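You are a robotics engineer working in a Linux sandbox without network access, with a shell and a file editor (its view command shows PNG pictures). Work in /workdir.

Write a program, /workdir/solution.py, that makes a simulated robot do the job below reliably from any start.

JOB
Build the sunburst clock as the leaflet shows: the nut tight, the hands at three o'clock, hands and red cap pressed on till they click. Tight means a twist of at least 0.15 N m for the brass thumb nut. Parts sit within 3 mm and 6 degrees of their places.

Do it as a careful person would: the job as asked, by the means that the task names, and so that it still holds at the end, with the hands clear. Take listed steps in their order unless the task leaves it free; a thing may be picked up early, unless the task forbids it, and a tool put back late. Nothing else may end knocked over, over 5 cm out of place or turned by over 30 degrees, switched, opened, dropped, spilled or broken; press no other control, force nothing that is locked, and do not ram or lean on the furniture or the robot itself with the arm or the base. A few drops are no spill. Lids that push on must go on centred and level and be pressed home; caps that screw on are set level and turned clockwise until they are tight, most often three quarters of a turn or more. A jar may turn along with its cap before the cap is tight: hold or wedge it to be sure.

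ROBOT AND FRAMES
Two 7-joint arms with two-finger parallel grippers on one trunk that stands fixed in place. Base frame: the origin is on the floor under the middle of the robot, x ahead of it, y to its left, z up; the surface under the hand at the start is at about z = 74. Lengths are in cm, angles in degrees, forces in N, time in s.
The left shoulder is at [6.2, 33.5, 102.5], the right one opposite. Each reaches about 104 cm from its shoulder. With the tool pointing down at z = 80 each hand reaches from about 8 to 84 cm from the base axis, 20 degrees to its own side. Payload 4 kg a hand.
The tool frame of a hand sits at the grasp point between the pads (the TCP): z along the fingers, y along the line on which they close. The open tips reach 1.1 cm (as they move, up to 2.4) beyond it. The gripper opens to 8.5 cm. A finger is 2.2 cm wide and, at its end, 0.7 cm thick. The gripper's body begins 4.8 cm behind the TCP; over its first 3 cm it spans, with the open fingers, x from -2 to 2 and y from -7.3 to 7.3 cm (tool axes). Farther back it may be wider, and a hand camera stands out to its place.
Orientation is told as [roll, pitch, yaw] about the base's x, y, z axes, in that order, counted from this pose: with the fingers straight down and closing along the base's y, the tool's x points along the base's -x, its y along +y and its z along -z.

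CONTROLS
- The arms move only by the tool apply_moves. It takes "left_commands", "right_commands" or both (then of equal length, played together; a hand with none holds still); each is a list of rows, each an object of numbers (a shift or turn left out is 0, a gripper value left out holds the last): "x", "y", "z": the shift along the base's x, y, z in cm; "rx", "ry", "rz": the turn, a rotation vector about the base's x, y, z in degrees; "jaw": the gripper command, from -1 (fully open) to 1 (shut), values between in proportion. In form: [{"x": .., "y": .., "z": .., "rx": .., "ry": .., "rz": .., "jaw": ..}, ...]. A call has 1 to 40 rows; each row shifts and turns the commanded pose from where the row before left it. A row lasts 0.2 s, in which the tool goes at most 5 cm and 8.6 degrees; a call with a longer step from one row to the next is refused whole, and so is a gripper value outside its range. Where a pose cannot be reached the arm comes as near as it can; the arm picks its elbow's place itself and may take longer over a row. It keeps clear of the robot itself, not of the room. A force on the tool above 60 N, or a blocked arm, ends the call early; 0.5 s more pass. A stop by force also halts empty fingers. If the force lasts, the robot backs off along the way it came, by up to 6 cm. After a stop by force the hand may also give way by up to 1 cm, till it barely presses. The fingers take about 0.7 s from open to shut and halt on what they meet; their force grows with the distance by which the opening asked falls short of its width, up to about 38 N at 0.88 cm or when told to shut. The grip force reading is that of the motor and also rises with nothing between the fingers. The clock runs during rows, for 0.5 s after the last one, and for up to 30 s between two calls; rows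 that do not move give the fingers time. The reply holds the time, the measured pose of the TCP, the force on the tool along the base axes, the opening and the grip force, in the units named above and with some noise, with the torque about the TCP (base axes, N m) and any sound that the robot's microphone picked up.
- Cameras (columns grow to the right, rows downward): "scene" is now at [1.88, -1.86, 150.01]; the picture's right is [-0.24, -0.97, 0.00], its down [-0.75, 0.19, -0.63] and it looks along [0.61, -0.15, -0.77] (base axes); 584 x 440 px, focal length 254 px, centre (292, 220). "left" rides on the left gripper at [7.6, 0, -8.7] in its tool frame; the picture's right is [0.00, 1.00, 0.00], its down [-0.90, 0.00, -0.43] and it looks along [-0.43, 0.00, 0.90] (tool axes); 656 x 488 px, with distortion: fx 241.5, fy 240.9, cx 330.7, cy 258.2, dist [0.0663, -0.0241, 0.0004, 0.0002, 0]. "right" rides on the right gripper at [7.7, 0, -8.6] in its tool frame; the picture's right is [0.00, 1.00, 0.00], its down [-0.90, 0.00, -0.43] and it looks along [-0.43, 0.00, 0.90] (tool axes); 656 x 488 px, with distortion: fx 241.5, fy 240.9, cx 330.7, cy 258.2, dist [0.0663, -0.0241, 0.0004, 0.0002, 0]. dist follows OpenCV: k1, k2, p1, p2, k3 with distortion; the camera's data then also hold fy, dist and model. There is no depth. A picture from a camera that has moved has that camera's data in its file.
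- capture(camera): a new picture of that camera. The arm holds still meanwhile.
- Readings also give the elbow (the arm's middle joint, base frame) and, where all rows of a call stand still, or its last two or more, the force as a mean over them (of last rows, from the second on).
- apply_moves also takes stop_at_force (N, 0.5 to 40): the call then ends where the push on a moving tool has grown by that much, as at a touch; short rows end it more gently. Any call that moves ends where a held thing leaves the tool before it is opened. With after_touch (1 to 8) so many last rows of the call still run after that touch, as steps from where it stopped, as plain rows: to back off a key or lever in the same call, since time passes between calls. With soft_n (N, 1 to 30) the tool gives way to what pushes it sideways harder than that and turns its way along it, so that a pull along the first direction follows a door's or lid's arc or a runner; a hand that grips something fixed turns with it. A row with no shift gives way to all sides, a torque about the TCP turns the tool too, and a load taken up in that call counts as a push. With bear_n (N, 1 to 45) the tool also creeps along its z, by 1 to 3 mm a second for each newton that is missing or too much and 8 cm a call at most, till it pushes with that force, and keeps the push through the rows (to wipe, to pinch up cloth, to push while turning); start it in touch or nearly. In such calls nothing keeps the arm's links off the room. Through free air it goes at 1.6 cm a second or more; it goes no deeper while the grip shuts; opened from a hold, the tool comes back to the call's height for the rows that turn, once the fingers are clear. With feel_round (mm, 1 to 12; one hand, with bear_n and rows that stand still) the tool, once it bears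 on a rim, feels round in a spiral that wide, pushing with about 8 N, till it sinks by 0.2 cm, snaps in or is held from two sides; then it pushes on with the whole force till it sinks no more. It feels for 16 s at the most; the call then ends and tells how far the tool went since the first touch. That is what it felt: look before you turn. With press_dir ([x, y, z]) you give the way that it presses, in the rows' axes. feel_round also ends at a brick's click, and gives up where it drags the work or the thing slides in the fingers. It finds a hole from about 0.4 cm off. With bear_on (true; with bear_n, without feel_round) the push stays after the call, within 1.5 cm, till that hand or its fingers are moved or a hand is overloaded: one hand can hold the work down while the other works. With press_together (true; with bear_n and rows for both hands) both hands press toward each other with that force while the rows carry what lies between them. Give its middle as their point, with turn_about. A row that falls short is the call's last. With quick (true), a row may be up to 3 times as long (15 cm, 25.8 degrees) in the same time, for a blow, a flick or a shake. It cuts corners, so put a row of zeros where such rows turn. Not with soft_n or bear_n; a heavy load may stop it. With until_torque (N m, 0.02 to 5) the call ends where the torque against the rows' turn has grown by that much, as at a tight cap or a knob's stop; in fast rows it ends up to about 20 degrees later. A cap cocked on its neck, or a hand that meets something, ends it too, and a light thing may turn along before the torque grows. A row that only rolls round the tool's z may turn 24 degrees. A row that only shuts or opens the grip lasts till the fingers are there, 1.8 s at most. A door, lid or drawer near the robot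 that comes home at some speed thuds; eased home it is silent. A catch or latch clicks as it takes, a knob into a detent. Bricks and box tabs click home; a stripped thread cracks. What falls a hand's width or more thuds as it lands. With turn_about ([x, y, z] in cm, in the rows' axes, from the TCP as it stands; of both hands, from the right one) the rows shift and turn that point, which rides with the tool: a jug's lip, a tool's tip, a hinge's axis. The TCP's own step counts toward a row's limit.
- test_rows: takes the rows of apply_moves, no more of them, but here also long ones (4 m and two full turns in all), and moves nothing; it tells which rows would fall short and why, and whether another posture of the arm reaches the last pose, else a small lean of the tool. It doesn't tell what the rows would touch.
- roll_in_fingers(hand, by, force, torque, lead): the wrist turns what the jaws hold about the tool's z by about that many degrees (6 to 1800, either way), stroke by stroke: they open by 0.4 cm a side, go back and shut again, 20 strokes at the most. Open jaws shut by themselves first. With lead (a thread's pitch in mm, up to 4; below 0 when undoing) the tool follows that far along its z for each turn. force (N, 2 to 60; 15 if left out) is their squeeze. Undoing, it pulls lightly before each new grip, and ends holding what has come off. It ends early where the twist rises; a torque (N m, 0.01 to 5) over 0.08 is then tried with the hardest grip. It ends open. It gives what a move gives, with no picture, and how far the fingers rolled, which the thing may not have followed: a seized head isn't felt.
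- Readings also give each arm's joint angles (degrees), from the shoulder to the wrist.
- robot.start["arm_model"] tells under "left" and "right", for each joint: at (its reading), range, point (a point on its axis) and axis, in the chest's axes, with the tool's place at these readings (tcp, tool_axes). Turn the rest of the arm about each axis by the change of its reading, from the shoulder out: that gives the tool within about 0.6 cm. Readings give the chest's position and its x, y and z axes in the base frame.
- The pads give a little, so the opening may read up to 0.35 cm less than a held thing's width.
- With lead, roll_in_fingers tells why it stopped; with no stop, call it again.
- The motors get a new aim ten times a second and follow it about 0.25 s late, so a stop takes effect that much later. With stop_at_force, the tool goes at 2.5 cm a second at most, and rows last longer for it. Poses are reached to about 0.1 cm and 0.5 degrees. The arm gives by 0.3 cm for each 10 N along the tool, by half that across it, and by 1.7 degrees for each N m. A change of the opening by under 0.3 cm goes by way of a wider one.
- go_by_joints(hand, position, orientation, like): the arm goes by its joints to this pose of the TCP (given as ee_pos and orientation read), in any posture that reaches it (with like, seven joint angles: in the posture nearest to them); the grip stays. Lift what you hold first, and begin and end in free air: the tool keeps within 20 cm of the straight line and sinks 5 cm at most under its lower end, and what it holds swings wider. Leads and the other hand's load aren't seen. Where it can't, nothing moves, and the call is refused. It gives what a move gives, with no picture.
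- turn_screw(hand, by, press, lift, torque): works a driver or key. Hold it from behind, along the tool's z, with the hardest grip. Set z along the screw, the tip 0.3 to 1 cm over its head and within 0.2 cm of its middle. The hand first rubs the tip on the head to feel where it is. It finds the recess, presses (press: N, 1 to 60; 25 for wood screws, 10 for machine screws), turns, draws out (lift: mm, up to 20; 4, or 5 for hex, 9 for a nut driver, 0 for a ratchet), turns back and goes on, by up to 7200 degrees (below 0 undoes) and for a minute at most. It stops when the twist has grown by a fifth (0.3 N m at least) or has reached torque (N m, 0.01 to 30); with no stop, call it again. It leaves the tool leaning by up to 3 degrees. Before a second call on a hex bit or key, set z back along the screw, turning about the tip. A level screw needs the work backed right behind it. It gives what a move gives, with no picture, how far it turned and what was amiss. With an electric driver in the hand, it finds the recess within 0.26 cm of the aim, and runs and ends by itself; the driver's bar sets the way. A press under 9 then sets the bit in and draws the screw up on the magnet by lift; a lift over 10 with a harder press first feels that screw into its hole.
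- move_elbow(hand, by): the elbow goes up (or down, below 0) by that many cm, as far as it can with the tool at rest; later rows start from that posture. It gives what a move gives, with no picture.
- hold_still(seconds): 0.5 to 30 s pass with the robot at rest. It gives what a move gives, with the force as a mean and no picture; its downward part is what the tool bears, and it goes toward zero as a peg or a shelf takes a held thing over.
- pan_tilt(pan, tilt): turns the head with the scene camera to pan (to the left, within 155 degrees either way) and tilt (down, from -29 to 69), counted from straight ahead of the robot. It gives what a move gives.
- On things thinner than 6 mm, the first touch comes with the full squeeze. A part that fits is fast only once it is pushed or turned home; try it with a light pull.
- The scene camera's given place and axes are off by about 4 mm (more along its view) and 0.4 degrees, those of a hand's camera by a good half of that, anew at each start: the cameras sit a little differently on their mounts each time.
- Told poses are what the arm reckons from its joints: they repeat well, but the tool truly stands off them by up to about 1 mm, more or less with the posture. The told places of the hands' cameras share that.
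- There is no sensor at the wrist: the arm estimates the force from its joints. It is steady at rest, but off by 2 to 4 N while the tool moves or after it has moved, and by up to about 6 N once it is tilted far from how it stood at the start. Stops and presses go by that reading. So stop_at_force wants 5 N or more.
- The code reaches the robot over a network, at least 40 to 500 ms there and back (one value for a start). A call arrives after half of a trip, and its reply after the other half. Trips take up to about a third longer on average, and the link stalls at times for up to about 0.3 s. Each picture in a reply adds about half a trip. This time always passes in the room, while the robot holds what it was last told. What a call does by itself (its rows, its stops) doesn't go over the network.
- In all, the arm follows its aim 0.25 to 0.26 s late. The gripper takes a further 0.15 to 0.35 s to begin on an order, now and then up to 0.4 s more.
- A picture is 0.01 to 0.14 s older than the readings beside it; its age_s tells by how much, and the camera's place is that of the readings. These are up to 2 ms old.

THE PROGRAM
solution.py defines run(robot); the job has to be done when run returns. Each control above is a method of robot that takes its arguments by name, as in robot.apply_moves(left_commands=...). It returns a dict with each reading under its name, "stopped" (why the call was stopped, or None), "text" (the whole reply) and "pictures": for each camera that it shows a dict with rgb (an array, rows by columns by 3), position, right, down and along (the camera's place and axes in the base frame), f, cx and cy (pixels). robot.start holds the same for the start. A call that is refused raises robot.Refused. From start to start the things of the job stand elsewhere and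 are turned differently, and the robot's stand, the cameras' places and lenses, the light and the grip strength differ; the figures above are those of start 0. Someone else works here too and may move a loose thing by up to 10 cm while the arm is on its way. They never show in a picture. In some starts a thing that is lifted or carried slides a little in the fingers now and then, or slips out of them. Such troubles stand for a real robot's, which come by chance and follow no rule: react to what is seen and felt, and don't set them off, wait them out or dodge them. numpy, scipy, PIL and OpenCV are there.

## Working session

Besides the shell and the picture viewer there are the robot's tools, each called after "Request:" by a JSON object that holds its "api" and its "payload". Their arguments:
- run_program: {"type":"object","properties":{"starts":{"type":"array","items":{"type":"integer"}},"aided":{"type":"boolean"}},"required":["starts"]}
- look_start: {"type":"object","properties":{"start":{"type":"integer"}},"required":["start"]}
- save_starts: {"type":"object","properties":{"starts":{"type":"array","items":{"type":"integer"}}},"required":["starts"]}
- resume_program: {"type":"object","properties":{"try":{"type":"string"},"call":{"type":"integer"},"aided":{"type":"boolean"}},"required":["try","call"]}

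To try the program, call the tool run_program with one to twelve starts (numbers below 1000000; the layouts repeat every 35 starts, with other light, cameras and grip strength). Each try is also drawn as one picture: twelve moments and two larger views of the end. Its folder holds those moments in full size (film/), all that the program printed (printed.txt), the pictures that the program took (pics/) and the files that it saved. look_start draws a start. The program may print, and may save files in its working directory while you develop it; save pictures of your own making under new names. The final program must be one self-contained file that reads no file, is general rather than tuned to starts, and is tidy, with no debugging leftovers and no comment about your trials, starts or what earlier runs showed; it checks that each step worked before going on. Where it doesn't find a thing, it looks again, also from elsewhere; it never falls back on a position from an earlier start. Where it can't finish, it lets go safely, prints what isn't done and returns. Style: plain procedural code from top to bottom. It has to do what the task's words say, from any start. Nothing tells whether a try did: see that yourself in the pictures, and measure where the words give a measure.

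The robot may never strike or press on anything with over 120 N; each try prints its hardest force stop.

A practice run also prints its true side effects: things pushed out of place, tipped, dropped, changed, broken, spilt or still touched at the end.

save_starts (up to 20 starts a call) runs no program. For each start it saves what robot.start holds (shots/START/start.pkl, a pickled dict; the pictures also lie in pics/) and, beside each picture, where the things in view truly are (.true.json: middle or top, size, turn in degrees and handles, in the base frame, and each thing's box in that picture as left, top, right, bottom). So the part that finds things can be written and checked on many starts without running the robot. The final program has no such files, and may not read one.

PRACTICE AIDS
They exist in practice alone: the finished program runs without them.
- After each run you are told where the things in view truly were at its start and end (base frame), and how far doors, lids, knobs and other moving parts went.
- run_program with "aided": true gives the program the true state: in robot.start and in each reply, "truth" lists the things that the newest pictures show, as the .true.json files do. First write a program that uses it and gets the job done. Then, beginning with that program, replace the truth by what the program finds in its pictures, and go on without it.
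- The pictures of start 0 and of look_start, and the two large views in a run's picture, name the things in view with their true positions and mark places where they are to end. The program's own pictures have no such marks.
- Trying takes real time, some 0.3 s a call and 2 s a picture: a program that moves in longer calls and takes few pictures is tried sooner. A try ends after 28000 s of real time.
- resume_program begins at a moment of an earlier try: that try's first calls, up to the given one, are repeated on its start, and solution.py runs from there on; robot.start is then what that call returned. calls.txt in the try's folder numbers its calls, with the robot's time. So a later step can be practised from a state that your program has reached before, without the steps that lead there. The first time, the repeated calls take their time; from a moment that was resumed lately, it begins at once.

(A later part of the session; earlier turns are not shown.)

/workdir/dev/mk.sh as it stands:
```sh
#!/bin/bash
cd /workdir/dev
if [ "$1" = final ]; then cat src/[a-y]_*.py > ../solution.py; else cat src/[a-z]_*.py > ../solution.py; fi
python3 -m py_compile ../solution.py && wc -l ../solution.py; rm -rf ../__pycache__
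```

```bash
cd /workdir && cat dev/src/e_plan.py
```

```text
# ---------------------------------------------------------------- planning

def seat_of(name):
    return S.where["movement"] @ level_pose(0, 0, PARTS[name].seat)


def opening_for(name):
    return PARTS[name].width + 1.6


def grasps(name):
    """Tool poses in the part's frame that hold it, how awkward each is, and which suit mounting."""
    part, found = PARTS[name], []
    for handle in part.handles:
        facing = np.degrees(np.arctan2(-handle[1], -handle[0])) if part.plate else part.pointer or 0
        for twist, lean in product(range(-180, 180, 15), (0, 5, 10, 15, 20, 30, 40, -10, -20)):
            axes = turn((facing + twist + 180) * UP) @ turn([0, lean, 0]) @ DOWN
            off_middle = np.clip(-lean / 30, -0.5, 0.5)
            height = 0.2 + (1.1 - abs(off_middle)) * abs(np.sin(np.radians(lean)))
            if height > 0.5 + 0.15 * part.plate:
                continue
            grasp = pose(axes, handle + height * UP - axes @ [off_middle, 0, tip_length(part.width)])
            askew = abs(twist) * bool(part.marks)
            suits = askew <= 135 if part.plate else lean == 0 and askew <= 60
            found.append((grasp, abs(lean) / 10 + askew / 40, suits))
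    return [np.array(column) for column in zip(*found)]


def effort(hand, name, tools, lift):
    """How hard it is to hold the part with the tool at these poses, coming from lift cm above."""
    discs = gripper_discs(opening_for(name))
    cost = np.maximum(strain(hand, tools), strain(hand, raised(tools, lift)))
    for margin, least, penalty in ((0.0, 0.08, np.inf), (0.6, 0.08, 1), (2.0, -7, 4)):
        left = np.isfinite(cost)
        cost[left] += np.where(clearance(tools[left], discs, margin, name) < least, penalty, 0)
    for failed in S.failed:
        alike = np.einsum("...ij,ij", tools[..., :3, :3], failed[:3, :3]) > 1 + 2 * np.cos(np.radians(35))
        cost += 2 * (alike & (np.linalg.norm((tools - failed)[..., :3, 3], axis=-1) < 2))
    return cost


def room_from_sunburst(name, T):
    """How far the part at poses T is from the rim of the mounted sunburst."""
    discs = part_discs(name, np.eye(4))
    gaps = np.linalg.norm(carried(T, discs)[..., :2] - S.where["movement"][:2, 3], axis=-1) - discs[:, 3]
    return gaps.min(-1) - PARTS["sunburst"].span + 99 * (name == "sunburst")


def free_places(name):
    """Poses at which the part could be set down on the board, with their costs, the best first."""
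    now, discs = S.where[name], part_discs(name, np.eye(4))
    x, y, spin = np.mgrid[-36:37:2, -12:13:2, -180:180:30].reshape(3, -1)
    places = pose(turn((yaw_of(now) + spin)[:, None] * UP), apply(S.board, np.c_[x, y, 0 * x]))
    room = room_from_sunburst(name, places)
    overhang = np.maximum(np.abs(x) - BOARD_HALF[0], np.abs(y) - BOARD_HALF[1]) + PARTS[name].span
    free = (clearance(raised(places, 0.1), discs, 1.3, name) > 0) & (room > 1.7) & (overhang < 2)
    cramped = (clearance(raised(places, 0.1), discs, 3.0, name) < 0) * 1.5 + ramp(room, 3.5, 1.7)
    costs = np.linalg.norm((places - now)[:, :2, 3], axis=1) / 10 + np.abs(spin) / 90
    costs += cramped + 2 * ramp(overhang, -8, 2)
    return [(costs[i], places[i]) for i in costs.argsort() if free[i]][:600]


def plan(name, to_clock):
    """Choose the arm and the grasp, and the pose to bring the part to: its seat or a handier place."""
    part, now = PARTS[name], S.where[name]
    holds, awkward, suits = grasps(name)
    spins = np.array([0] if part.marks else range(-180, 180, 15))
    seats = seat_of(name) @ pose(turn(spins[:, None] * UP), 0)
    spinning = np.abs(wrap(yaw_of(seats) - yaw_of(now)))[:, None] / 180
    taking, mounting, best = {}, {}, (np.inf,)
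    for hand in SIDE:
        handling = awkward + 2 * (hand != S.main)
        taking[hand] = handling + effort(hand, name, now @ holds, 3)
        seating = spinning + effort(hand, name, seats[:, None] @ holds, SPINDLE + 1.2 - part.seat)
        mounting[hand] = np.where(suits, handling + seating.min(0), np.inf)
        direct = taking[hand] + np.where(suits, seating.min(0), np.inf)
        i = direct.argmin()
        if to_clock and (tilt_of(now) < 3 or on_shaft(now)) and direct[i] < best[0]:
            best = direct[i], hand, holds[i], seats[seating[:, i].argmin()]
    least = sum(min(costs[hand].min() for hand in SIDE) for costs in (taking, mounting))
    for cost, T in free_places(name) if np.isfinite(least) and not on_shaft(now) else ():
        if 1 + cost + least > best[0]:
            break
        there = {hand: effort(hand, name, T @ holds, 3) for hand in SIDE}
        onward = min((there[hand] + mounting[hand]).min() for hand in SIDE)
        for hand in SIDE:
            totals = 1 + cost + taking[hand] + there[hand] + onward
            if totals.min() < best[0]:
                best = totals.min(), hand, holds[totals.argmin()], T
    if len(best) == 1:
        raise Trouble(f"the {part.title} cannot be grasped where it lies")
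    return best[1:]
```

```bash
cd /workdir && cat dev/src/f_job.py dev/src/z_log.py dev/drop.py
```

```text
# ---------------------------------------------------------------- handling the parts

def holding(name):
    return abs(reading("grip_width") - PARTS[name].width) < 0.35 and reading("gripper_force") > 5


def take_hold(name, grasp):
    """Shut the fingers on the part, after a last look from just above it."""
    part = PARTS[name]
    S.failed.append(S.where[name] @ grasp)
    travel(raised(S.where[name] @ grasp, 3), opening_for(name))
    T, score = refine(name, [look()], S.where[name], LYING)
    if score < 0.35 or apart(T, S.where[name]) > 0.6:
        raise Trouble(f"the {part.title} is no longer where it was")
    S.where[name] = T
    if move(T @ grasp, 0.5, stop_at_force=10):
        raise Trouble(f"the fingers met something on their way to the {part.title}")
    set_fingers(0)
    if not holding(name):
        raise Trouble(f"the fingers missed the {part.title}")
    S.failed.pop()
    S.load, S.hold = name, inverse(tool()) @ T
    S.hold[1, 3] -= min(apply(S.hold, part.handles), key=np.linalg.norm)[1]


def check_load():
    """See how the load sits in the fingers."""
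    part, view = PARTS[S.load], look()
    spread = (0.5, 0.5, 0.5, 5, 5, 5) if part.plate else (0.3, 0.3, 0.03, 0.01, 0.01, 10)
    handle = apply(view.tool, min(apply(S.hold, part.handles), key=np.linalg.norm))
    T, score = refine_turned(S.load, [view], view.tool @ S.hold, handle, spread)
    slid, slid_score = refine(S.load, [view], T, (0.4, 0.4, 0.4, 0.01, 0.01, 10))
    if slid_score > score + 0.15 and abs(slid[2, 3] - T[2, 3]) < 0.8:
        T, score = slid, slid_score
    if not holding(S.load) or score < 0.25:
        raise Trouble(f"the {part.title} is not in the fingers as it should be")
    S.hold = inverse(view.tool) @ T


def line_up(target):
    """Correct the tool's pose till the load is seen at the target."""
    for _ in range(3):
        check_load()
        miss = inverse(target) @ aimed() @ S.hold
        if move(target @ inverse(S.hold), 0.5, 2, stop_at_force=12):
            raise Trouble(f"the {PARTS[S.load].title} cannot be lined up")
        if np.linalg.norm(miss[:2, 3]) < 0.15 and np.linalg.norm(turn_of(miss[:3, :3])) < 1.5:
            return


def lower(target, force):
    """Lower the load to the target, or till it bears with this force. Tells how far above it is."""
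    move(target @ inverse(S.hold), 0.25, 2, stop_at_force=force)
    return load_pose()[2, 3] - target[2, 3]


def let_go():
    """Open the fingers a little and draw the hand up."""
    if S.load:
        S.where[S.load], S.load = load_pose(), None
    set_fingers(min(reading("grip_width") + 1.3, OPEN))
    move(raised(aimed(), 3))


def set_down(place):
    travel(raised(place, 1) @ inverse(S.hold))
    check_load()
    lower(place, 6)
    let_go()


def thread_on(name, seat):
    """Bring the load over the shaft and down along it."""
    part = PARTS[name]
    if not on_shaft(load_pose()):
        above = raised(seat, SPINDLE + 0.5 - part.seat)
        travel(above @ inverse(S.hold))
        line_up(above)
    if part.marks:
        nearly = raised(seat, 3.3 - part.seat if part.plate else 0.7)
        if lower(nearly, 8) < 0.3:
            line_up(nearly)
    end = raised(seat, THREAD * (name == "nut"))
    lower(raised(end, 0 if part.plate else -1.2), 8)
    for _ in range(0 if part.plate else 2):
        if load_pose()[2, 3] > end[2, 3] + 0.35:
            send([{}] * 3, bear_n=4, feel_round=4)
            lower(raised(end, -1.2), 8)
    if load_pose()[2, 3] > end[2, 3] + 0.45:
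        raise Trouble(f"the {part.title} does not go down the shaft")


def press_home(name):
    """Press the load on and let it go. It must have snapped in since it last popped off."""
    move(raised(aimed(), -1.8), 0.1, stop_at_force=16)
    let_go()
    if not any(sound in S.heard.split("pop")[-1] for sound in ("snap", "click")):
        raise Trouble(f"the {PARTS[name].title} did not click")


def tighten():
    """Run the nut down its thread, then measure the twist that it stands with the hardest grip."""
    nut = PARTS["nut"]
    S.where["nut"], S.load = seat_of("nut"), None
    grip = raised(seat_of("nut"), 0.4 + tip_length(nut.width))[:3, 3]
    set_fingers(nut.width + 1.2)
    for _ in range(6):
        move(pose(turn(yaw_of(aimed()[:3, :3] @ DOWN) * UP) @ DOWN, grip))
        if note(S.robot.roll_in_fingers(hand=S.hand, by=720, force=15, torque=0.2, lead=10 * PITCH), True):
            break
    ready = pose(turn(yaw_of(aimed()[:3, :3] @ DOWN) * UP) @ DOWN, grip)
    for torque in (0.25, 0.2, 0.17):
        move(ready)
        set_fingers(0)
        if holding("nut") and "torque" in str(move(ready @ level_pose(0, 0, 0, 45), 1, 1.5, until_torque=torque)):
            return
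        set_fingers(nut.width + 1.2)
    raise Trouble("the thumb nut does not get tight")


def look_at_clock(name):
    """Two views of the place of this part."""
    span, views = PARTS[name].span, []
    for roll in (225, 135):
        go_to_see(seat_of(name)[:3, 3], roll, [0.9 + 0.2 * span, 0, 8.4 + 0.4 * span])
        views.append(look())
    return views


def is_seated(name, views, least=0.33, askew=3.6):
    """Whether the part sits in its place. On the shaft, it also tells where the shaft now stands."""
    seat = seat_of(name)
    T, score = refine_turned(name, views, seat, seat[:3, 3], FREE if PARTS[name].plate else SLIDING)
    if score < least or apart(T, seat) > 0.45:
        return False
    S.where[name] = T
    S.where["movement"][:2, 3] = T[:2, 3]
    return abs(T[2, 3] - seat[2, 3]) < 0.25 and np.linalg.norm(turn_of(seat[:3, :3].T @ T[:3, :3])) < askew


def follow_face():
    """Tightening drags the face round a little; let the hands' places go along with it."""
    seat = seat_of("face")
    T, score = refine_turned("face", look_at_clock("face"), seat, seat[:3, 3], SLIDING)
    if score < 0.4:
        return False
    drag = yaw_of(inverse(seat) @ T)
    S.where["movement"] = S.where["movement"] @ level_pose(0, 0, 0, drag - np.clip(drag / 2, -1.5, 1.5))
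    return True


def recover():
    """After a trouble, put down what is still held and draw the open hand up."""
    if S.load and (not on_shaft(load_pose()) or load_pose()[2, 3] > BOARD_TOP + SPINDLE - 0.5):
        S.where[S.load] = load_pose()
        goals = [raised(T, 1) @ inverse(S.hold) for _, T in free_places(S.load)]
        for goal in [T for T in goals if np.isfinite(effort(S.hand, S.load, T[None], 3)[0])][:1]:
            with suppress(Trouble):
                travel(goal)
    if S.load:
        with suppress(Trouble):
            lower(raised(load_pose(), TABLE_TOP - load_pose()[2, 3]), 6)
    let_go()


def bring(name, to_clock):
    """One go at moving the part: to its seat if it can be, else to a handier place."""
    inspect(name)
    if not to_clock and room_from_sunburst(name, S.where[name]) > 1.3:
        return True
    hand, grasp, goal = plan(name, to_clock)
    use(hand)
    take_hold(name, grasp)
    check_load()
    if not on_shaft(goal):
        set_down(goal)
        return False
    thread_on(name, goal)
    if name == "nut":
        tighten()
    if PARTS[name].clicks:
        press_home(name)
    else:
        let_go()
    return is_seated(name, look_at_clock(name))


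def persist(step, *arguments):
    """Repeat a step till it has worked, or give it up."""
    reason = "it does not come out right"
    for _ in range(12):
        try:
            if step(*arguments):
                return
        except (Trouble, S.robot.Refused) as trouble:
            reason, S.troubles = trouble, S.troubles + 1
            recover()
    raise Trouble(reason)


def run(robot):
    vars(S).update(robot=robot, reply=robot.start, where={}, done=[], failed=[], troubles=0, load=None,
                   heard="", aim={}, lens={}, mount={}, bias={}, drift={})
    for S.hand in SIDE:
        S.lens[S.hand] = inverse(told_tool()) @ make_view(robot.start["pictures"][S.hand]).camera
        S.bias[S.hand] = S.drift[S.hand] = np.eye(4)
        S.aim[S.hand] = told_tool()
    try:
        for S.hand in SIDE:
            unfold()
        persist(find_movement)
        persist(survey, ORDER)
        for name in ORDER:
            if name not in S.where or room_from_sunburst(name, S.where[name]) < 2:
                persist(bring, name, False)
        for name in ORDER:
            S.heard = ""
            persist(bring, name, True)
            S.done.append(name)
            if name == "nut":
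                persist(follow_face)
        views = look_at_clock("minute")
        for name in ("sunburst", "face", "hour", "minute"):
            if not is_seated(name, views, 0.2, 5.5):
                S.done.remove(name)
        if S.done != ORDER:
            raise Trouble("it has not stayed in its place")
    except (Trouble, robot.Refused) as trouble:
        print(f"Not done: {', '.join(PARTS[name].title for name in ORDER if name not in S.done)}; {trouble}.")
    if "movement" in S.where:
        with suppress(Trouble, robot.Refused):
            go_to_see(seat_of("cap")[:3, 3], 180, [4, 0, 16])


# ---- development logging
import pickle, time, traceback
_KEY={'gold sunburst':'sunburst','marble clock face':'face','purple spacer ring':'ring','brass thumb nut':'nut','short hour hand':'hour','long minute hand':'minute','red shaft cap':'cap','clock movement':'movement'}
_D=SimpleNamespace(truth={},calls=0,views=[],depth=0,lines=[],last={},handled=None)
def _p(*a):
    line=' '.join(str(x) for x in a); _D.lines.append('%3d %5.0f '%(_D.calls,S.reply.get('t',0))+'  '*_D.depth+line)
def _true(name):
    t=_D.truth.get(name)
    if not t: return None
    return t
def _cmp(name,T):
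    t=_true(name); c=apply(T,{'hour':(1.4,0,.4),'minute':(0,2.25,.4),'sunburst':(0,0,.85),'face':(0,0,.85),'movement':(0,0,3.5)}.get(name,(0,0,PARTS[name].height/2)))
    s='%s yaw %.1f tilt %.1f'%(c.round(2),yaw_of(T),tilt_of(T))
    if t: s+=' | true %s %s %s err %s'%(t['centre'],t['yaw'],t['tilt'],(c-t['centre']).round(2))
    return s
class _Proxy:
    def __init__(self,r): self._r=r; self.start=r.start; self.Refused=r.Refused
    def __getattr__(self,k):
        f=getattr(self._r,k)
        def g(**a):
            _D.calls+=1
            try: r=f(**a)
            except self._r.Refused as e: _p('REFUSED',k,e); raise
            if k=='capture':
                _D.truth={_KEY.get(t['name']):t for t in r.get('truth') or []}
                for n,t in _D.truth.items():
                    if n in _D.last and n and n!=_D.handled and np.linalg.norm(np.subtract(t['centre'],_D.last[n][0]))>0.8:
                        _p('MOVED',n,_D.last[n][0],'call',_D.last[n][1],'->',t['centre'],t['tilt'])
                    _D.last[n]=(t['centre'],_D.calls)
                if not S.load and _D.handled in _D.truth: _D.handled=None
            if S.load: _D.handled=S.load
            if k=='capture': pass
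            elif r.get('stopped') or r.get('heard') or k=='roll_in_fingers':
                _p('~',k[:5],str(r.get('stopped')).split(';')[0].replace('the force on the tool changed by as much as was asked','force').replace('stopped in ',''),r.get('heard'),r.get('fingers rolled',''),r[S.hand+'_ee_pos'],'F',r[S.hand+'_force'],'M',r[S.hand+'_moment'],'w',r[S.hand+'_grip_width'])
            return r
        return g
def _wrap(name,after=None,quiet=False):
    f=globals()[name]
    def g(*a,**k):
        if not quiet: _p(name,*[x for x in a if isinstance(x,(str,bool,int))]); _D.depth+=1
        try: r=f(*a,**k)
        except Trouble as e:
            if not getattr(e,'shown',0): _p('TROUBLE',e); e.shown=1
            raise
        finally:
            if not quiet: _D.depth-=1
        if after:
            t=after(r,*a)
            if t: _p(' ',name,'->',t)
        return r
    globals()[name]=g
def _keep(v,*a):
    d=(v.tool@inverse(S.bias[S.hand]@v.told@inverse(S.lens[S.hand])))
    _D.views.append(dict(call=_D.calls,hand=S.hand,camera=v.camera,tool=v.tool,width=v.width,truth=_D.truth,load=S.load,hold=getattr(S,'hold',None),where=dict(S.where),done=list(S.done),board=S.board))
    _D.drift=(apply(d,v.tool[:3,3])-v.tool[:3,3]).round(2)
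def _rq(r,name,*a): _D.q=r[1]
_wrap('look',_keep,True); _wrap('refine',_rq,True); _wrap('refine_turned',_rq,True)
_wrap('unfold',lambda r:str(reading('joint angles')),True)
_wrap('find_board',lambda r:'%s %.0f'%(S.board[:3,3],yaw_of(S.board)),True)
_wrap('calibrate',lambda r,v:'%s bias %s %.2f mount %s %s'%(S.hand,(apply(S.bias[S.hand],S.board[:3,3])-S.board[:3,3]).round(2),yaw_of(S.bias[S.hand]),S.mount[S.hand][:3,3].round(2),turn_of(S.mount[S.hand][:3,:3]).round(2)),True)
_wrap('find_movement',lambda r,*a:_cmp('movement',S.where['movement'])+' q %.2f board yaw %.1f'%(_D.q,yaw_of(S.board)),True)
_wrap('survey',lambda r,n:str({k:apply(inverse(S.board),S.where[k][:3,3])[:2].round().tolist() if k in S.where else None for k in n}),True)
_wrap('measure',lambda r,n,*a:_cmp(n,r[0])+' q %.2f'%r[1],True)
_wrap('plan',lambda r,n,c:'%s lean %.0f roll %.0f %s'%(r[0],np.degrees(np.arccos(min(1,-r[1][2,2]))),posture(r[0],S.where[n]@r[1])[2],'seat' if on_shaft(r[2]) else apply(inverse(S.board),r[2][:3,3])[:2].round()),True)
_wrap('take_hold',lambda r,n,g:'w %s q %.2f drift %s'%(reading('grip_width'),_D.q,_D.drift),True)
def _held(r):
    h=min(apply(S.hold,PARTS[S.load].handles),key=np.linalg.norm)
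    return _cmp(S.load,load_pose())+' q %.2f h %s d %s'%(_D.q,h.round(2),_D.drift)
_wrap('check_load',_held,True)
_wrap('lower',lambda r,*a:'gap %.2f z %.2f'%(r,load_pose()[2,3]),True)
_wrap('is_seated',lambda r,n,*a:str(r)+' '+_cmp(n,S.where[n])+' q %.2f'%_D.q,True)
for _n in ('bring','recover','tighten','press_home','set_down'): _wrap(_n)
_run=run
def run(robot):
    t0=time.process_time()
    try: _run(_Proxy(robot))
    except Exception: _D.lines.append(traceback.format_exc()); print(traceback.format_exc()[-600:])
    finally:
        open('log.txt','w').write('\n'.join(_D.lines)+'\n'); pickle.dump(_D.views,open('views.pkl','wb'))
        print('done',S.done,'t %.0f cpu %.0f calls %d'%(S.reply.get('t',0),time.process_time()-t0,_D.calls)); print('\n'.join([' '.join(l.split())[:110] for l in _D.lines if 'TROUBLE' in l or 'REFUSED' in l or '-> False' in l or 'MOVED' in l if 'slipped' not in l and 'drop' not in l][:5]))

# ---- development: forced drops
_follow=follow; _dropped=set(); _rng=None
def follow(way,width=None,**k):
    global _rng
    if _rng is None: _rng=np.random.default_rng(int(abs(S.robot.start['pictures']['scene']['position'][0]*1000+S.robot.start['right_ee_pos'][0]*100)))
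    n=S.load
    if n and n not in _dropped and len(way)>8 and on_shaft(way[-1]@S.hold) and not on_shaft(load_pose()):
        _dropped.add(n); d=_rng.uniform(*{'sunburst':(7,15),'face':(7,16)}.get(n,(3,12)))
        i=next(i for i,T in enumerate(way) if apart(T@S.hold,S.where['movement'])<d)
        _follow(way[:i+1]); _p('TROUBLE drop',n,'%.1f from the shaft, up %.1f'%(apart(load_pose(),S.where['movement']),load_pose()[2,3]-BOARD_TOP))
        S.load=None; set_fingers(PARTS[n].width+0.7); S.load=n; set_fingers(0)
    return _follow(way,width,**k)
```

Request:
{"api": "run_program", "payload": {"starts": [134,135,136,137,138,139,140,141,143,145,154,150], "aided": false}}

```text
start 134: the program ran to its end; ended at 726 s after 279 calls; force stops 0; side effects: none; picture: runs/028_start134/film.png
truly, at the start (base frame, cm): gold sunburst middle [85.5, 0.1, 75.7], turned -144.0 degrees; marble clock face middle [65.5, -28.3, 75.7], turned 133.0 degrees; purple spacer ring middle [36.5, -42.5, 74.4], turned -172.0 degrees; brass thumb nut middle [48.6, -37.4, 75.2], turned -90.0 degrees; short hour hand middle [59.0, -13.6, 75.2], turned -125.0 degrees; long minute hand middle [47.8, -27.8, 75.2], turned -91.0 degrees; red shaft cap middle [39.0, -25.2, 75.4], turned 149.0 degrees; blue project board middle [71.1, -14.5, 75.0], turned -135.0 degrees; clock movement middle [72.5, -15.9, 78.3], turned -135.0 degrees
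truly, at the end (base frame, cm): gold sunburst middle [72.5, -15.9, 77.3], turned -136.0 degrees; marble clock face middle [72.5, -16.0, 77.8], turned -137.0 degrees; purple spacer ring middle [72.5, -16.0, 77.8], turned -128.0 degrees; brass thumb nut middle [72.5, -16.0, 78.7], turned -105.0 degrees; short hour hand middle [71.5, -17.0, 79.8], turned -135.0 degrees; long minute hand middle [74.1, -17.6, 80.7], turned -136.0 degrees; red shaft cap middle [72.5, -16.0, 81.7], turned 149.0 degrees; blue project board middle [71.1, -14.5, 75.0], turned -135.0 degrees; clock leaflet middle [87.9, -42.7, 87.3], turned -133.0 degrees

start 135: the program ran to its end; ended at 774 s after 280 calls; force stops 0; side effects: none; picture: runs/028_start135/film.png
truly, at the start (base frame, cm): gold sunburst middle [66.0, 56.4, 75.7], turned 4.0 degrees; marble clock face middle [70.5, 14.5, 75.7], turned 79.0 degrees; purple spacer ring middle [73.6, -2.5, 75.0], turned -46.0 degrees; brass thumb nut middle [55.6, -0.8, 75.2], turned -125.0 degrees; short hour hand middle [50.8, 23.3, 75.2], turned 5.0 degrees; long minute hand middle [54.4, 14.5, 75.2], turned -149.0 degrees; red shaft cap middle [50.9, 2.5, 75.4], turned 19.0 degrees; clock movement middle [62.5, 40.0, 78.3], turned -90.0 degrees; blue project board middle [60.5, 40.0, 75.0], turned -90.0 degrees; clock leaflet middle [91.4, 50.4, 87.3], turned -87.0 degrees
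truly, at the end (base frame, cm): gold sunburst middle [62.5, 40.1, 77.3], turned -92.0 degrees; marble clock face middle [62.5, 40.1, 77.8], turned -92.0 degrees; purple spacer ring middle [62.5, 40.0, 77.8], turned -50.0 degrees; brass thumb nut middle [62.5, 40.0, 78.7], turned -142.0 degrees; short hour hand middle [62.5, 38.6, 79.8], turned -92.0 degrees; long minute hand middle [64.8, 40.0, 80.7], turned -91.0 degrees; red shaft cap middle [62.5, 40.0, 81.7], turned 18.0 degrees; blue project board middle [60.5, 40.0, 75.0], turned -90.0 degrees; clock leaflet middle [91.4, 50.4, 87.3], turned -87.0 degrees

start 136: the program ran to its end; ended at 775 s after 265 calls; force stops 0; side effects: none; picture: runs/028_start136/film.png
truly, at the start (base frame, cm): gold sunburst middle [66.9, 70.1, 75.7], turned 57.0 degrees; marble clock face middle [71.5, 36.2, 75.7], turned 13.0 degrees; purple spacer ring middle [75.7, 21.2, 75.2], turned 127.0 degrees; brass thumb nut middle [64.0, 22.9, 75.2], turned -141.0 degrees; short hour hand middle [50.2, 37.3, 75.2], turned -112.0 degrees; long minute hand middle [51.0, 26.6, 75.2], turned 149.0 degrees; red shaft cap middle [53.6, 9.9, 75.4], turned -145.0 degrees; clock movement middle [67.5, 50.0, 78.3], turned -90.0 degrees; blue project board middle [65.5, 50.0, 75.0], turned -90.0 degrees
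truly, at the end (base frame, cm): gold sunburst middle [67.5, 50.1, 77.3], turned -92.0 degrees; marble clock face middle [67.5, 50.1, 77.8], turned -92.0 degrees; purple spacer ring middle [67.6, 50.1, 77.8], turned 125.0 degrees; brass thumb nut middle [67.5, 50.0, 78.7], turned -156.0 degrees; short hour hand middle [67.5, 48.6, 79.8], turned -90.0 degrees; long minute hand middle [69.8, 50.0, 80.7], turned -91.0 degrees; red shaft cap middle [67.5, 50.0, 81.7], turned -146.0 degrees; blue project board middle [65.5, 50.0, 75.0], turned -90.0 degrees; clock leaflet middle [96.1, 52.0, 87.3], turned -85.0 degrees

start 137: the program ran to its end; ended at 734 s after 271 calls; force stops 0; side effects: none; picture: runs/028_start137/film.png
truly, at the start (base frame, cm): gold sunburst middle [62.3, 71.6, 75.7], turned 137.0 degrees; marble clock face middle [72.4, 38.2, 75.7], turned -167.0 degrees; purple spacer ring middle [81.6, 24.8, 75.2], turned 85.0 degrees; brass thumb nut middle [63.1, 15.8, 75.2], turned 44.0 degrees; short hour hand middle [49.8, 38.2, 75.2], turned -55.0 degrees; long minute hand middle [57.1, 28.1, 75.2], turned -179.0 degrees; red shaft cap middle [52.6, 16.8, 75.4], turned -65.0 degrees; clock movement middle [67.5, 50.0, 78.3], turned -90.0 degrees; blue project board middle [65.5, 50.0, 75.0], turned -90.0 degrees
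truly, at the end (base frame, cm): gold sunburst middle [67.5, 50.0, 77.3], turned -92.0 degrees; marble clock face middle [67.5, 50.0, 77.8], turned -92.0 degrees; purple spacer ring middle [67.5, 49.9, 77.8], turned 82.0 degrees; brass thumb nut middle [67.5, 50.0, 78.7], turned 31.0 degrees; short hour hand middle [67.5, 48.6, 79.8], turned -91.0 degrees; long minute hand middle [69.8, 49.9, 80.7], turned -91.0 degrees; red shaft cap middle [67.5, 50.0, 81.7], turned -66.0 degrees; blue project board middle [65.5, 50.0, 75.0], turned -90.0 degrees; clock leaflet middle [97.0, 55.4, 87.3], turned -89.0 degrees

start 138: the program ran to its end; ended at 715 s after 265 calls; force stops 0; side effects: none; picture: runs/028_start138/film.png
truly, at the start (base frame, cm): gold sunburst middle [60.4, 69.1, 75.7], turned 18.0 degrees; marble clock face middle [68.8, 26.5, 75.7], turned 108.0 degrees; purple spacer ring middle [64.7, -4.5, 74.4], turned -105.0 degrees; brass thumb nut middle [71.4, 8.2, 75.2], turned 173.0 degrees; short hour hand middle [54.2, 26.2, 75.2], turned -27.0 degrees; long minute hand middle [46.3, 10.9, 75.2], turned 45.0 degrees; red shaft cap middle [56.6, 3.6, 75.4], turned 138.0 degrees; clock movement middle [62.5, 40.0, 78.3], turned -90.0 degrees; blue project board middle [60.5, 40.0, 75.0], turned -90.0 degrees
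truly, at the end (base frame, cm): gold sunburst middle [62.5, 40.0, 77.3], turned -92.0 degrees; marble clock face middle [62.5, 40.0, 77.8], turned -92.0 degrees; purple spacer ring middle [62.5, 40.0, 77.8], turned -137.0 degrees; brass thumb nut middle [62.5, 40.0, 78.7], turned 159.0 degrees; short hour hand middle [62.5, 38.6, 79.8], turned -91.0 degrees; long minute hand middle [64.8, 40.0, 80.7], turned -90.0 degrees; red shaft cap middle [62.5, 40.0, 81.7], turned 137.0 degrees; blue project board middle [60.5, 40.0, 75.0], turned -90.0 degrees; clock leaflet middle [92.7, 37.8, 87.3], turned -98.0 degrees

start 139: the program ran to its end; ended at 711 s after 231 calls; force stops 0; side effects: none; picture: runs/028_start139/film.png
truly, at the start (base frame, cm): gold sunburst middle [82.0, 2.6, 75.7], turned -58.0 degrees; marble clock face middle [60.8, -34.7, 75.7], turned -120.0 degrees; purple spacer ring middle [58.8, -49.9, 75.2], turned 86.0 degrees; brass thumb nut middle [44.2, -35.7, 75.2], turned -155.0 degrees; short hour hand middle [53.5, -21.5, 75.2], turned -135.0 degrees; long minute hand middle [49.4, -19.2, 75.2], turned -28.0 degrees; red shaft cap middle [48.3, -26.0, 75.4], turned 53.0 degrees; blue project board middle [71.1, -14.5, 75.0], turned -135.0 degrees; clock movement middle [72.5, -15.9, 78.3], turned -135.0 degrees
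truly, at the end (base frame, cm): gold sunburst middle [72.5, -16.0, 77.3], turned -136.0 degrees; marble clock face middle [72.5, -15.9, 77.8], turned -136.0 degrees; purple spacer ring middle [72.5, -16.0, 77.8], turned 86.0 degrees; brass thumb nut middle [72.5, -16.0, 78.7], turned -169.0 degrees; short hour hand middle [71.5, -16.9, 79.8], turned -136.0 degrees; long minute hand middle [74.1, -17.6, 80.7], turned -136.0 degrees; red shaft cap middle [72.5, -16.0, 81.7], turned 53.0 degrees; clock movement middle [72.5, -16.0, 78.3], turned -135.0 degrees; blue project board middle [71.1, -14.5, 75.0], turned -135.0 degrees; clock leaflet middle [95.2, -35.8, 87.3], turned -124.0 degrees

start 140: the program ran to its end; ended at 674 s after 242 calls; force stops 0; side effects: none; picture: runs/028_start140/film.png
truly, at the start (base frame, cm): gold sunburst middle [95.5, 4.6, 75.7], turned -52.0 degrees; marble clock face middle [62.1, -37.1, 75.7], turned 148.0 degrees; purple spacer ring middle [45.7, -18.7, 75.2], turned -41.0 degrees; brass thumb nut middle [44.1, -36.9, 75.2], turned 71.0 degrees; short hour hand middle [54.6, -16.7, 75.2], turned -58.0 degrees; long minute hand middle [47.5, -27.1, 75.2], turned -135.0 degrees; red shaft cap middle [39.1, -23.3, 75.4], turned -47.0 degrees; blue project board middle [71.1, -14.5, 75.0], turned -135.0 degrees; clock movement middle [72.5, -15.9, 78.3], turned -135.0 degrees
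truly, at the end (base frame, cm): gold sunburst middle [72.5, -16.0, 77.3], turned -136.0 degrees; marble clock face middle [72.5, -16.0, 77.8], turned -136.0 degrees; purple spacer ring middle [72.5, -16.0, 77.8], turned -43.0 degrees; brass thumb nut middle [72.5, -16.0, 78.7], turned 56.0 degrees; short hour hand middle [71.5, -16.9, 79.8], turned -137.0 degrees; long minute hand middle [74.0, -17.6, 80.7], turned -136.0 degrees; red shaft cap middle [72.5, -16.0, 81.7], turned -48.0 degrees; clock movement middle [72.5, -16.0, 78.3], turned -135.0 degrees; blue project board middle [71.1, -14.5, 75.0], turned -135.0 degrees; clock leaflet middle [87.8, -41.2, 87.3], turned -138.0 degrees

start 141: the program ran to its end; ended at 719 s after 271 calls; force stops 0; side effects: none; picture: runs/028_start141/film.png
truly, at the start (base frame, cm): gold sunburst middle [67.8, 73.0, 75.7], turned 69.0 degrees; marble clock face middle [71.5, 35.8, 75.7], turned -88.0 degrees; purple spacer ring middle [50.2, 10.8, 75.2], turned -103.0 degrees; brass thumb nut middle [62.7, 10.7, 75.2], turned 51.0 degrees; short hour hand middle [53.9, 30.9, 75.2], turned -161.0 degrees; long minute hand middle [59.5, 21.5, 75.2], turned 122.0 degrees; red shaft cap middle [58.3, 7.2, 74.9], turned -17.0 degrees; blue project board middle [65.5, 50.0, 75.0], turned -90.0 degrees; clock movement middle [67.5, 50.0, 78.3], turned -90.0 degrees
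truly, at the end (base frame, cm): gold sunburst middle [67.5, 50.0, 77.3], turned -91.0 degrees; marble clock face middle [67.5, 50.0, 77.8], turned -92.0 degrees; purple spacer ring middle [67.5, 50.0, 77.8], turned -106.0 degrees; brass thumb nut middle [67.5, 50.0, 78.7], turned 31.0 degrees; short hour hand middle [67.5, 48.6, 79.8], turned -91.0 degrees; long minute hand middle [69.8, 50.0, 80.7], turned -91.0 degrees; red shaft cap middle [67.5, 50.0, 81.7], turned -17.0 degrees; blue project board middle [65.5, 50.0, 75.0], turned -90.0 degrees; clock leaflet middle [97.0, 42.3, 87.3], turned -84.0 degrees

start 143: the program ran to its end; ended at 792 s after 292 calls; force stops 0; side effects: none; picture: runs/028_start143/film.png
truly, at the start (base frame, cm): gold sunburst middle [62.8, 61.2, 75.7], turned 9.0 degrees; marble clock face middle [65.8, 20.7, 75.7], turned 29.0 degrees; purple spacer ring middle [75.7, 6.8, 75.2], turned 37.0 degrees; brass thumb nut middle [64.4, 8.3, 75.2], turned 150.0 degrees; short hour hand middle [45.9, 21.5, 75.2], turned 98.0 degrees; long minute hand middle [48.8, 14.6, 75.2], turned -4.0 degrees; red shaft cap middle [57.9, 2.7, 75.4], turned -172.0 degrees; clock movement middle [62.5, 40.0, 78.3], turned -90.0 degrees; blue project board middle [60.5, 40.0, 75.0], turned -90.0 degrees
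truly, at the end (base frame, cm): gold sunburst middle [62.6, 40.0, 77.3], turned -91.0 degrees; marble clock face middle [62.6, 40.0, 77.8], turned -91.0 degrees; purple spacer ring middle [62.6, 40.0, 77.8], turned 54.0 degrees; brass thumb nut middle [62.5, 40.0, 78.7], turned 139.0 degrees; short hour hand middle [62.5, 38.6, 79.8], turned -90.0 degrees; long minute hand middle [64.8, 40.0, 80.7], turned -91.0 degrees; red shaft cap middle [62.5, 40.0, 81.7], turned -173.0 degrees; blue project board middle [60.5, 40.0, 75.0], turned -90.0 degrees; clock leaflet middle [93.4, 43.3, 87.3], turned -92.0 degrees

start 145: the program ran to its end; ended at 852 s after 258 calls; force stops 0; side effects: none; picture: runs/028_start145/film.png
truly, at the start (base frame, cm): gold sunburst middle [62.9, 68.2, 75.7], turned -71.0 degrees; marble clock face middle [75.1, 1.0, 75.7], turned 0.0 degrees; purple spacer ring middle [55.1, 3.4, 75.2], turned 65.0 degrees; brass thumb nut middle [65.0, -1.7, 75.2], turned -166.0 degrees; short hour hand middle [50.8, 25.7, 75.2], turned 89.0 degrees; long minute hand middle [49.6, 16.7, 75.2], turned 1.0 degrees; red shaft cap middle [60.5, 9.1, 75.4], turned -14.0 degrees; blue project board middle [65.5, 40.0, 75.0], turned -90.0 degrees; clock movement middle [67.5, 40.0, 78.3], turned -90.0 degrees
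truly, at the end (base frame, cm): gold sunburst middle [67.6, 39.9, 77.3], turned -92.0 degrees; marble clock face middle [67.6, 39.9, 77.8], turned -92.0 degrees; purple spacer ring middle [67.6, 39.9, 77.8], turned 65.0 degrees; brass thumb nut middle [67.5, 39.9, 78.9], turned -149.0 degrees; short hour hand middle [67.5, 38.5, 79.8], turned -91.0 degrees; long minute hand middle [69.8, 39.9, 80.7], turned -91.0 degrees; red shaft cap middle [67.5, 39.9, 81.7], turned -15.0 degrees; blue project board middle [65.5, 40.0, 75.0], turned -90.0 degrees; clock leaflet middle [97.6, 48.3, 87.3], turned -83.0 degrees

start 154: the program ran to its end; ended at 988 s after 313 calls; force stops 0; side effects: none; picture: runs/028_start154/film.png
truly, at the start (base frame, cm): gold sunburst middle [63.2, 62.5, 75.7], turned -156.0 degrees; marble clock face middle [67.3, 21.3, 75.7], turned 46.0 degrees; purple spacer ring middle [49.9, -0.1, 75.2], turned -150.0 degrees; brass thumb nut middle [62.6, 6.5, 75.2], turned -40.0 degrees; short hour hand middle [46.6, 30.2, 75.2], turned 104.0 degrees; long minute hand middle [47.6, 17.4, 75.2], turned -29.0 degrees; red shaft cap middle [50.8, 9.0, 75.4], turned -95.0 degrees; clock movement middle [62.5, 40.0, 78.3], turned -90.0 degrees; blue project board middle [60.5, 40.0, 75.0], turned -90.0 degrees
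truly, at the end (base frame, cm): gold sunburst middle [62.5, 40.0, 77.3], turned -93.0 degrees; marble clock face middle [62.5, 40.0, 77.8], turned -93.0 degrees; purple spacer ring middle [62.5, 40.0, 77.8], turned 176.0 degrees; brass thumb nut middle [62.5, 40.0, 78.7], turned -54.0 degrees; short hour hand middle [62.5, 38.6, 79.8], turned -91.0 degrees; long minute hand middle [64.8, 39.9, 80.7], turned -91.0 degrees; red shaft cap middle [62.5, 40.0, 81.7], turned -97.0 degrees; blue project board middle [60.5, 40.0, 75.0], turned -90.0 degrees; clock leaflet middle [93.2, 45.8, 87.3], turned -98.0 degrees

start 150: the program ran to its end; ended at 671 s after 246 calls; force stops 0; side effects: none; picture: runs/028_start150/film.png
truly, at the start (base frame, cm): gold sunburst middle [90.0, 0.9, 75.7], turned -133.0 degrees; marble clock face middle [60.7, -38.9, 75.7], turned -52.0 degrees; purple spacer ring middle [58.5, -22.5, 75.2], turned -34.0 degrees; brass thumb nut middle [47.3, -41.5, 75.2], turned 158.0 degrees; short hour hand middle [43.8, -20.9, 75.2], turned -138.0 degrees; long minute hand middle [47.5, -27.1, 75.2], turned -135.0 degrees; red shaft cap middle [47.2, -33.1, 75.4], turned 5.0 degrees
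truly, at the end (base frame, cm): gold sunburst middle [72.5, -16.0, 77.3], turned -137.0 degrees; marble clock face middle [72.5, -16.0, 77.8], turned -137.0 degrees; purple spacer ring middle [72.5, -16.0, 77.8], turned -36.0 degrees; brass thumb nut middle [72.5, -16.0, 78.7], turned 142.0 degrees; short hour hand middle [71.5, -16.9, 79.8], turned -137.0 degrees; long minute hand middle [74.0, -17.6, 80.7], turned -136.0 degrees; red shaft cap middle [72.5, -16.0, 81.7], turned 1.0 degrees; clock movement middle [72.5, -16.0, 78.3], turned -135.0 degrees; blue project board middle [71.1, -14.5, 75.0], turned -135.0 degrees; clock leaflet middle [88.7, -42.1, 87.3], turned -130.0 degrees
```

```bash
cd /workdir && ls runs/028_start145 && cat runs/028_start145/printed.txt; grep -n "roll_in\|until_torque" runs/028_start145/calls.txt | cut -c1-400 | head -30; sed -n 1,5p runs/028_start145/calls.txt | cut -c1-300
```

```text
calls.txt
film
film.png
pics
printed.txt
solution.py
121:121 321.6 s roll_in_fingers
123:123 380.8 s roll_in_fingers
125:125 439.8 s roll_in_fingers
127:127 454.0 s roll_in_fingers
1 4.1 s go_by_joints
2 8.3 s go_by_joints
3 9.5 s pan_tilt
4 9.7 s capture
5 11.8 s apply_moves
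```

View /workdir/runs/028_start145/film.png

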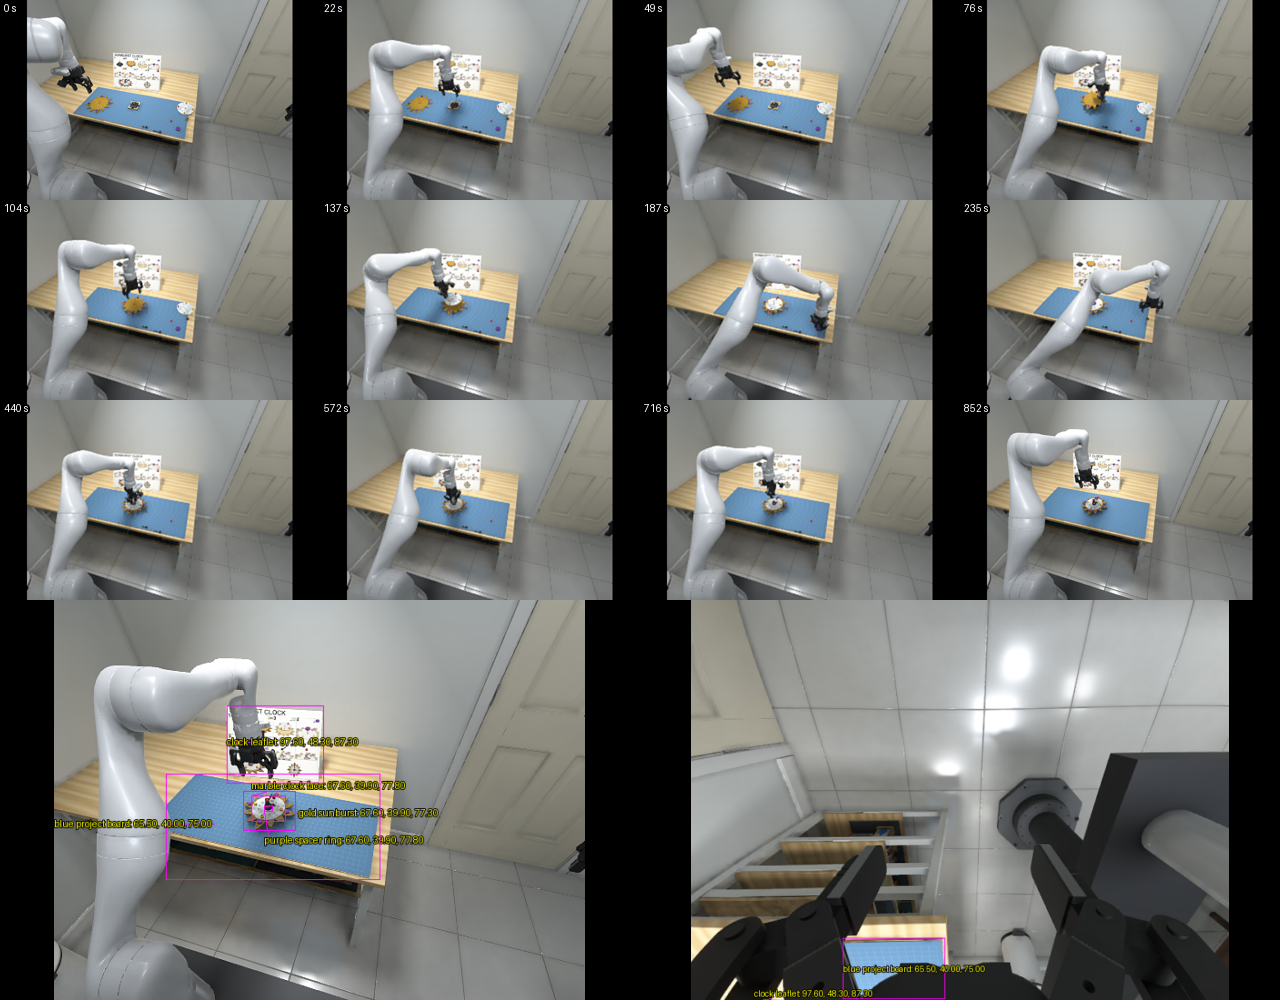

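```bash
cd /workdir && sed -n 112,150p runs/028_start145/calls.txt | tr '\n' ';'; cp solution.py dev/final_028.py; dev/mk.sh; cat dev/lg.sh
```

```text
112 245.2 s apply_moves;113 246.7 s apply_moves;114 246.9 s capture;115 254.7 s apply_moves;116 254.9 s capture;117 256.3 s apply_moves;118 260.4 s apply_moves;119 261.7 s apply_moves;120 262.9 s apply_moves;121 321.6 s roll_in_fingers;122 322.8 s apply_moves;123 380.8 s roll_in_fingers;124 382.1 s apply_moves;125 439.8 s roll_in_fingers;126 441.1 s apply_moves;127 454.0 s roll_in_fingers;128 455.2 s apply_moves;129 456.7 s apply_moves;130 467.8 s apply_moves;131 478.5 s apply_moves;132 487.2 s apply_moves;133 500.3 s apply_moves;134 509.0 s apply_moves;135 514.2 s apply_moves;136 515.9 s apply_moves;137 524.6 s apply_moves;138 533.3 s apply_moves;139 535.0 s apply_moves;140 536.2 s apply_moves;141 547.3 s apply_moves;142 559.2 s apply_moves;143 572.3 s apply_moves;144 582.6 s apply_moves;145 591.2 s apply_moves;146 597.9 s apply_moves;147 599.6 s apply_moves;148 608.3 s apply_moves;149 617.0 s apply_moves;150 618.7 s apply_moves;1329 ../solution.py
#!/bin/bash
# lg.sh run from to [grep -v pattern]
awk -v a=$2 -v b=$3 '$1>=a && $1<=b' /workdir/runs/$1/log.txt | sed -E 's/ +/ /g; s/\[ /[/g; s/ \]/]/g; s/ d \[[^]]*\]//; s/ drift \[[^]]*\]//; s/the commanded pose.*//; s/ -> / /; s/ \((left|right) hand\)//; s/ None//g; s/ yaw / y/; s/ tilt / t/' | cut -d' ' -f1- | cut -c1-200
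```

Request:
{"api": "run_program", "payload": {"starts": [145], "aided": true}}

```text
start 145: the program ran to its end; ended at 665 s after 232 calls; force stops 0; side effects: none; picture: runs/029_start145/film.png
truly, at the start (base frame, cm): gold sunburst middle [62.9, 68.2, 75.7], turned -71.0 degrees; marble clock face middle [75.1, 1.0, 75.7], turned 0.0 degrees; purple spacer ring middle [55.1, 3.4, 75.2], turned 65.0 degrees; brass thumb nut middle [65.0, -1.7, 75.2], turned -166.0 degrees; short hour hand middle [50.8, 25.7, 75.2], turned 89.0 degrees; long minute hand middle [49.6, 16.7, 75.2], turned 1.0 degrees; red shaft cap middle [60.5, 9.1, 75.4], turned -14.0 degrees; blue project board middle [65.5, 40.0, 75.0], turned -90.0 degrees; clock movement middle [67.5, 40.0, 78.3], turned -90.0 degrees
truly, at the end (base frame, cm): gold sunburst middle [67.5, 40.0, 77.3], turned -92.0 degrees; marble clock face middle [67.5, 40.0, 77.8], turned -92.0 degrees; purple spacer ring middle [67.5, 40.0, 77.8], turned 63.0 degrees; brass thumb nut middle [67.5, 40.0, 78.7], turned 177.0 degrees; short hour hand middle [67.5, 38.6, 79.8], turned -91.0 degrees; long minute hand middle [69.8, 39.9, 80.7], turned -91.0 degrees; red shaft cap middle [67.5, 40.0, 81.7], turned -16.0 degrees; blue project board middle [65.5, 40.0, 75.0], turned -90.0 degrees; clock leaflet middle [97.6, 48.3, 87.3], turned -83.0 degrees
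done ['sunburst', 'face', 'ring', 'nut', 'hour', 'minute', 'cap'] t 665 cpu 32 calls 232
```

```bash
cd /workdir && sed -n 150,185p runs/028_start145/calls.txt | tr '\n' ';'; echo; grep -n -A14 "tighten" runs/029_start145/log.txt | cut -c1-220 | head -30; cat > solution.py <<'E'
def run(robot):
    r=robot.start
    print(r['text'][:900])
E
```

```text
150 618.7 s apply_moves;151 620.2 s apply_moves;152 630.0 s apply_moves;153 638.7 s apply_moves;154 640.3 s apply_moves;155 641.7 s apply_moves;156 643.6 s apply_moves;157 644.9 s apply_moves;158 648.1 s apply_moves;159 648.3 s capture;160 649.8 s apply_moves;161 653.9 s apply_moves;162 654.0 s capture;163 655.5 s apply_moves;164 659.6 s apply_moves;165 659.8 s capture;166 661.2 s apply_moves;167 665.3 s apply_moves;168 665.5 s capture;169 668.7 s apply_moves;170 673.2 s apply_moves;171 673.3 s capture;172 675.0 s apply_moves;173 679.1 s apply_moves;174 679.2 s capture;175 681.1 s apply_moves;176 685.2 s apply_moves;177 685.4 s capture;178 687.9 s apply_moves;179 689.3 s apply_moves;180 689.5 s capture;181 698.5 s apply_moves;182 700.2 s apply_moves;183 700.4 s capture;184 702.1 s apply_moves;185 705.0 s apply_moves;
44:116   250   tighten
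45-119   253     ~ roll_ None None 720.0 [67.43, 40.06, 80.84] F [0.4, 2.1, 0.1] M [-0.38, 0.11, -0.11] w 3.57
46-121   312     ~ roll_ None None 720.0 [67.49, 40.15, 80.79] F [0.3, 2.1, -0.4] M [-0.42, 0.05, 0.0] w 3.67
47-123   372     ~ roll_ None None 720.0 [67.42, 40.05, 80.74] F [0.4, 0.7, -1.2] M [-0.17, 0.1, -0.11] w 3.67
48-125   432     ~ roll_ the twist at the wrist rose to the torque asked for None 18.0 [67.45, 39.98, 80.96] F [-0.3, 1.4, -0.8] M [-0.22, -0.05, -0.03] w 3.63
49-128   447     ~ apply row 10 (left hand): the torque grew by the amount asked None  [67.43, 39.96, 81.06] F [0.6, 2.1, -0.6] M [-0.46, 0.17, -0.02] w 2.31
50-136   466     is_seated -> True [67.52 40.08 78.68] yaw -90.0 tilt 0.0 | true [67.5, 40.0, 78.7] 177.0 0 err [ 0.02  0.08 -0.02] q 0.54
51-142   477 bring hour True
52-148   491     measure -> [50.82 25.76 75.2 ] yaw 89.4 tilt 0.0 | true [50.8, 25.7, 75.2] 89.0 0 err [ 0.02  0.06 -0.  ] q 0.76
53-148   491     plan -> left lean 0 roll 79 seat
54-153   501     take_hold -> w 1.6 q 0.85 drift [ 0.02 -0.01 -0.02]
55-154   501     check_load -> [50.77 25.74 75.19] yaw 89.2 tilt 0.1 | true [50.8, 25.7, 75.2] 89.0 0 err [-0.03  0.04 -0.01] q 0.77 h [0.07 0.01 2.58] d [-0.01 -0.02  0.01]
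56-157   512     check_load -> [67.45 38.73 82.65] yaw -90.3 tilt 0.1 | true [67.4, 38.6, 82.7] -91.0 0 err [ 0.05  0.13 -0.05] q 0.81 h [0.03 0.03 2.61] d [-0.01  0.03 -0.03]
57-159   517     lower -> gap -0.02 z 80.03
58-160   517     check_load -> [67.51 38.71 80.44] yaw -92.2 tilt 0.1 | true [67.5, 38.6, 80.5] -92.0 0 err [ 0.01  0.11 -0.06] q 0.52 h [-0.   -0.    2.63] d [-0.01  0.01 -0.01]
```

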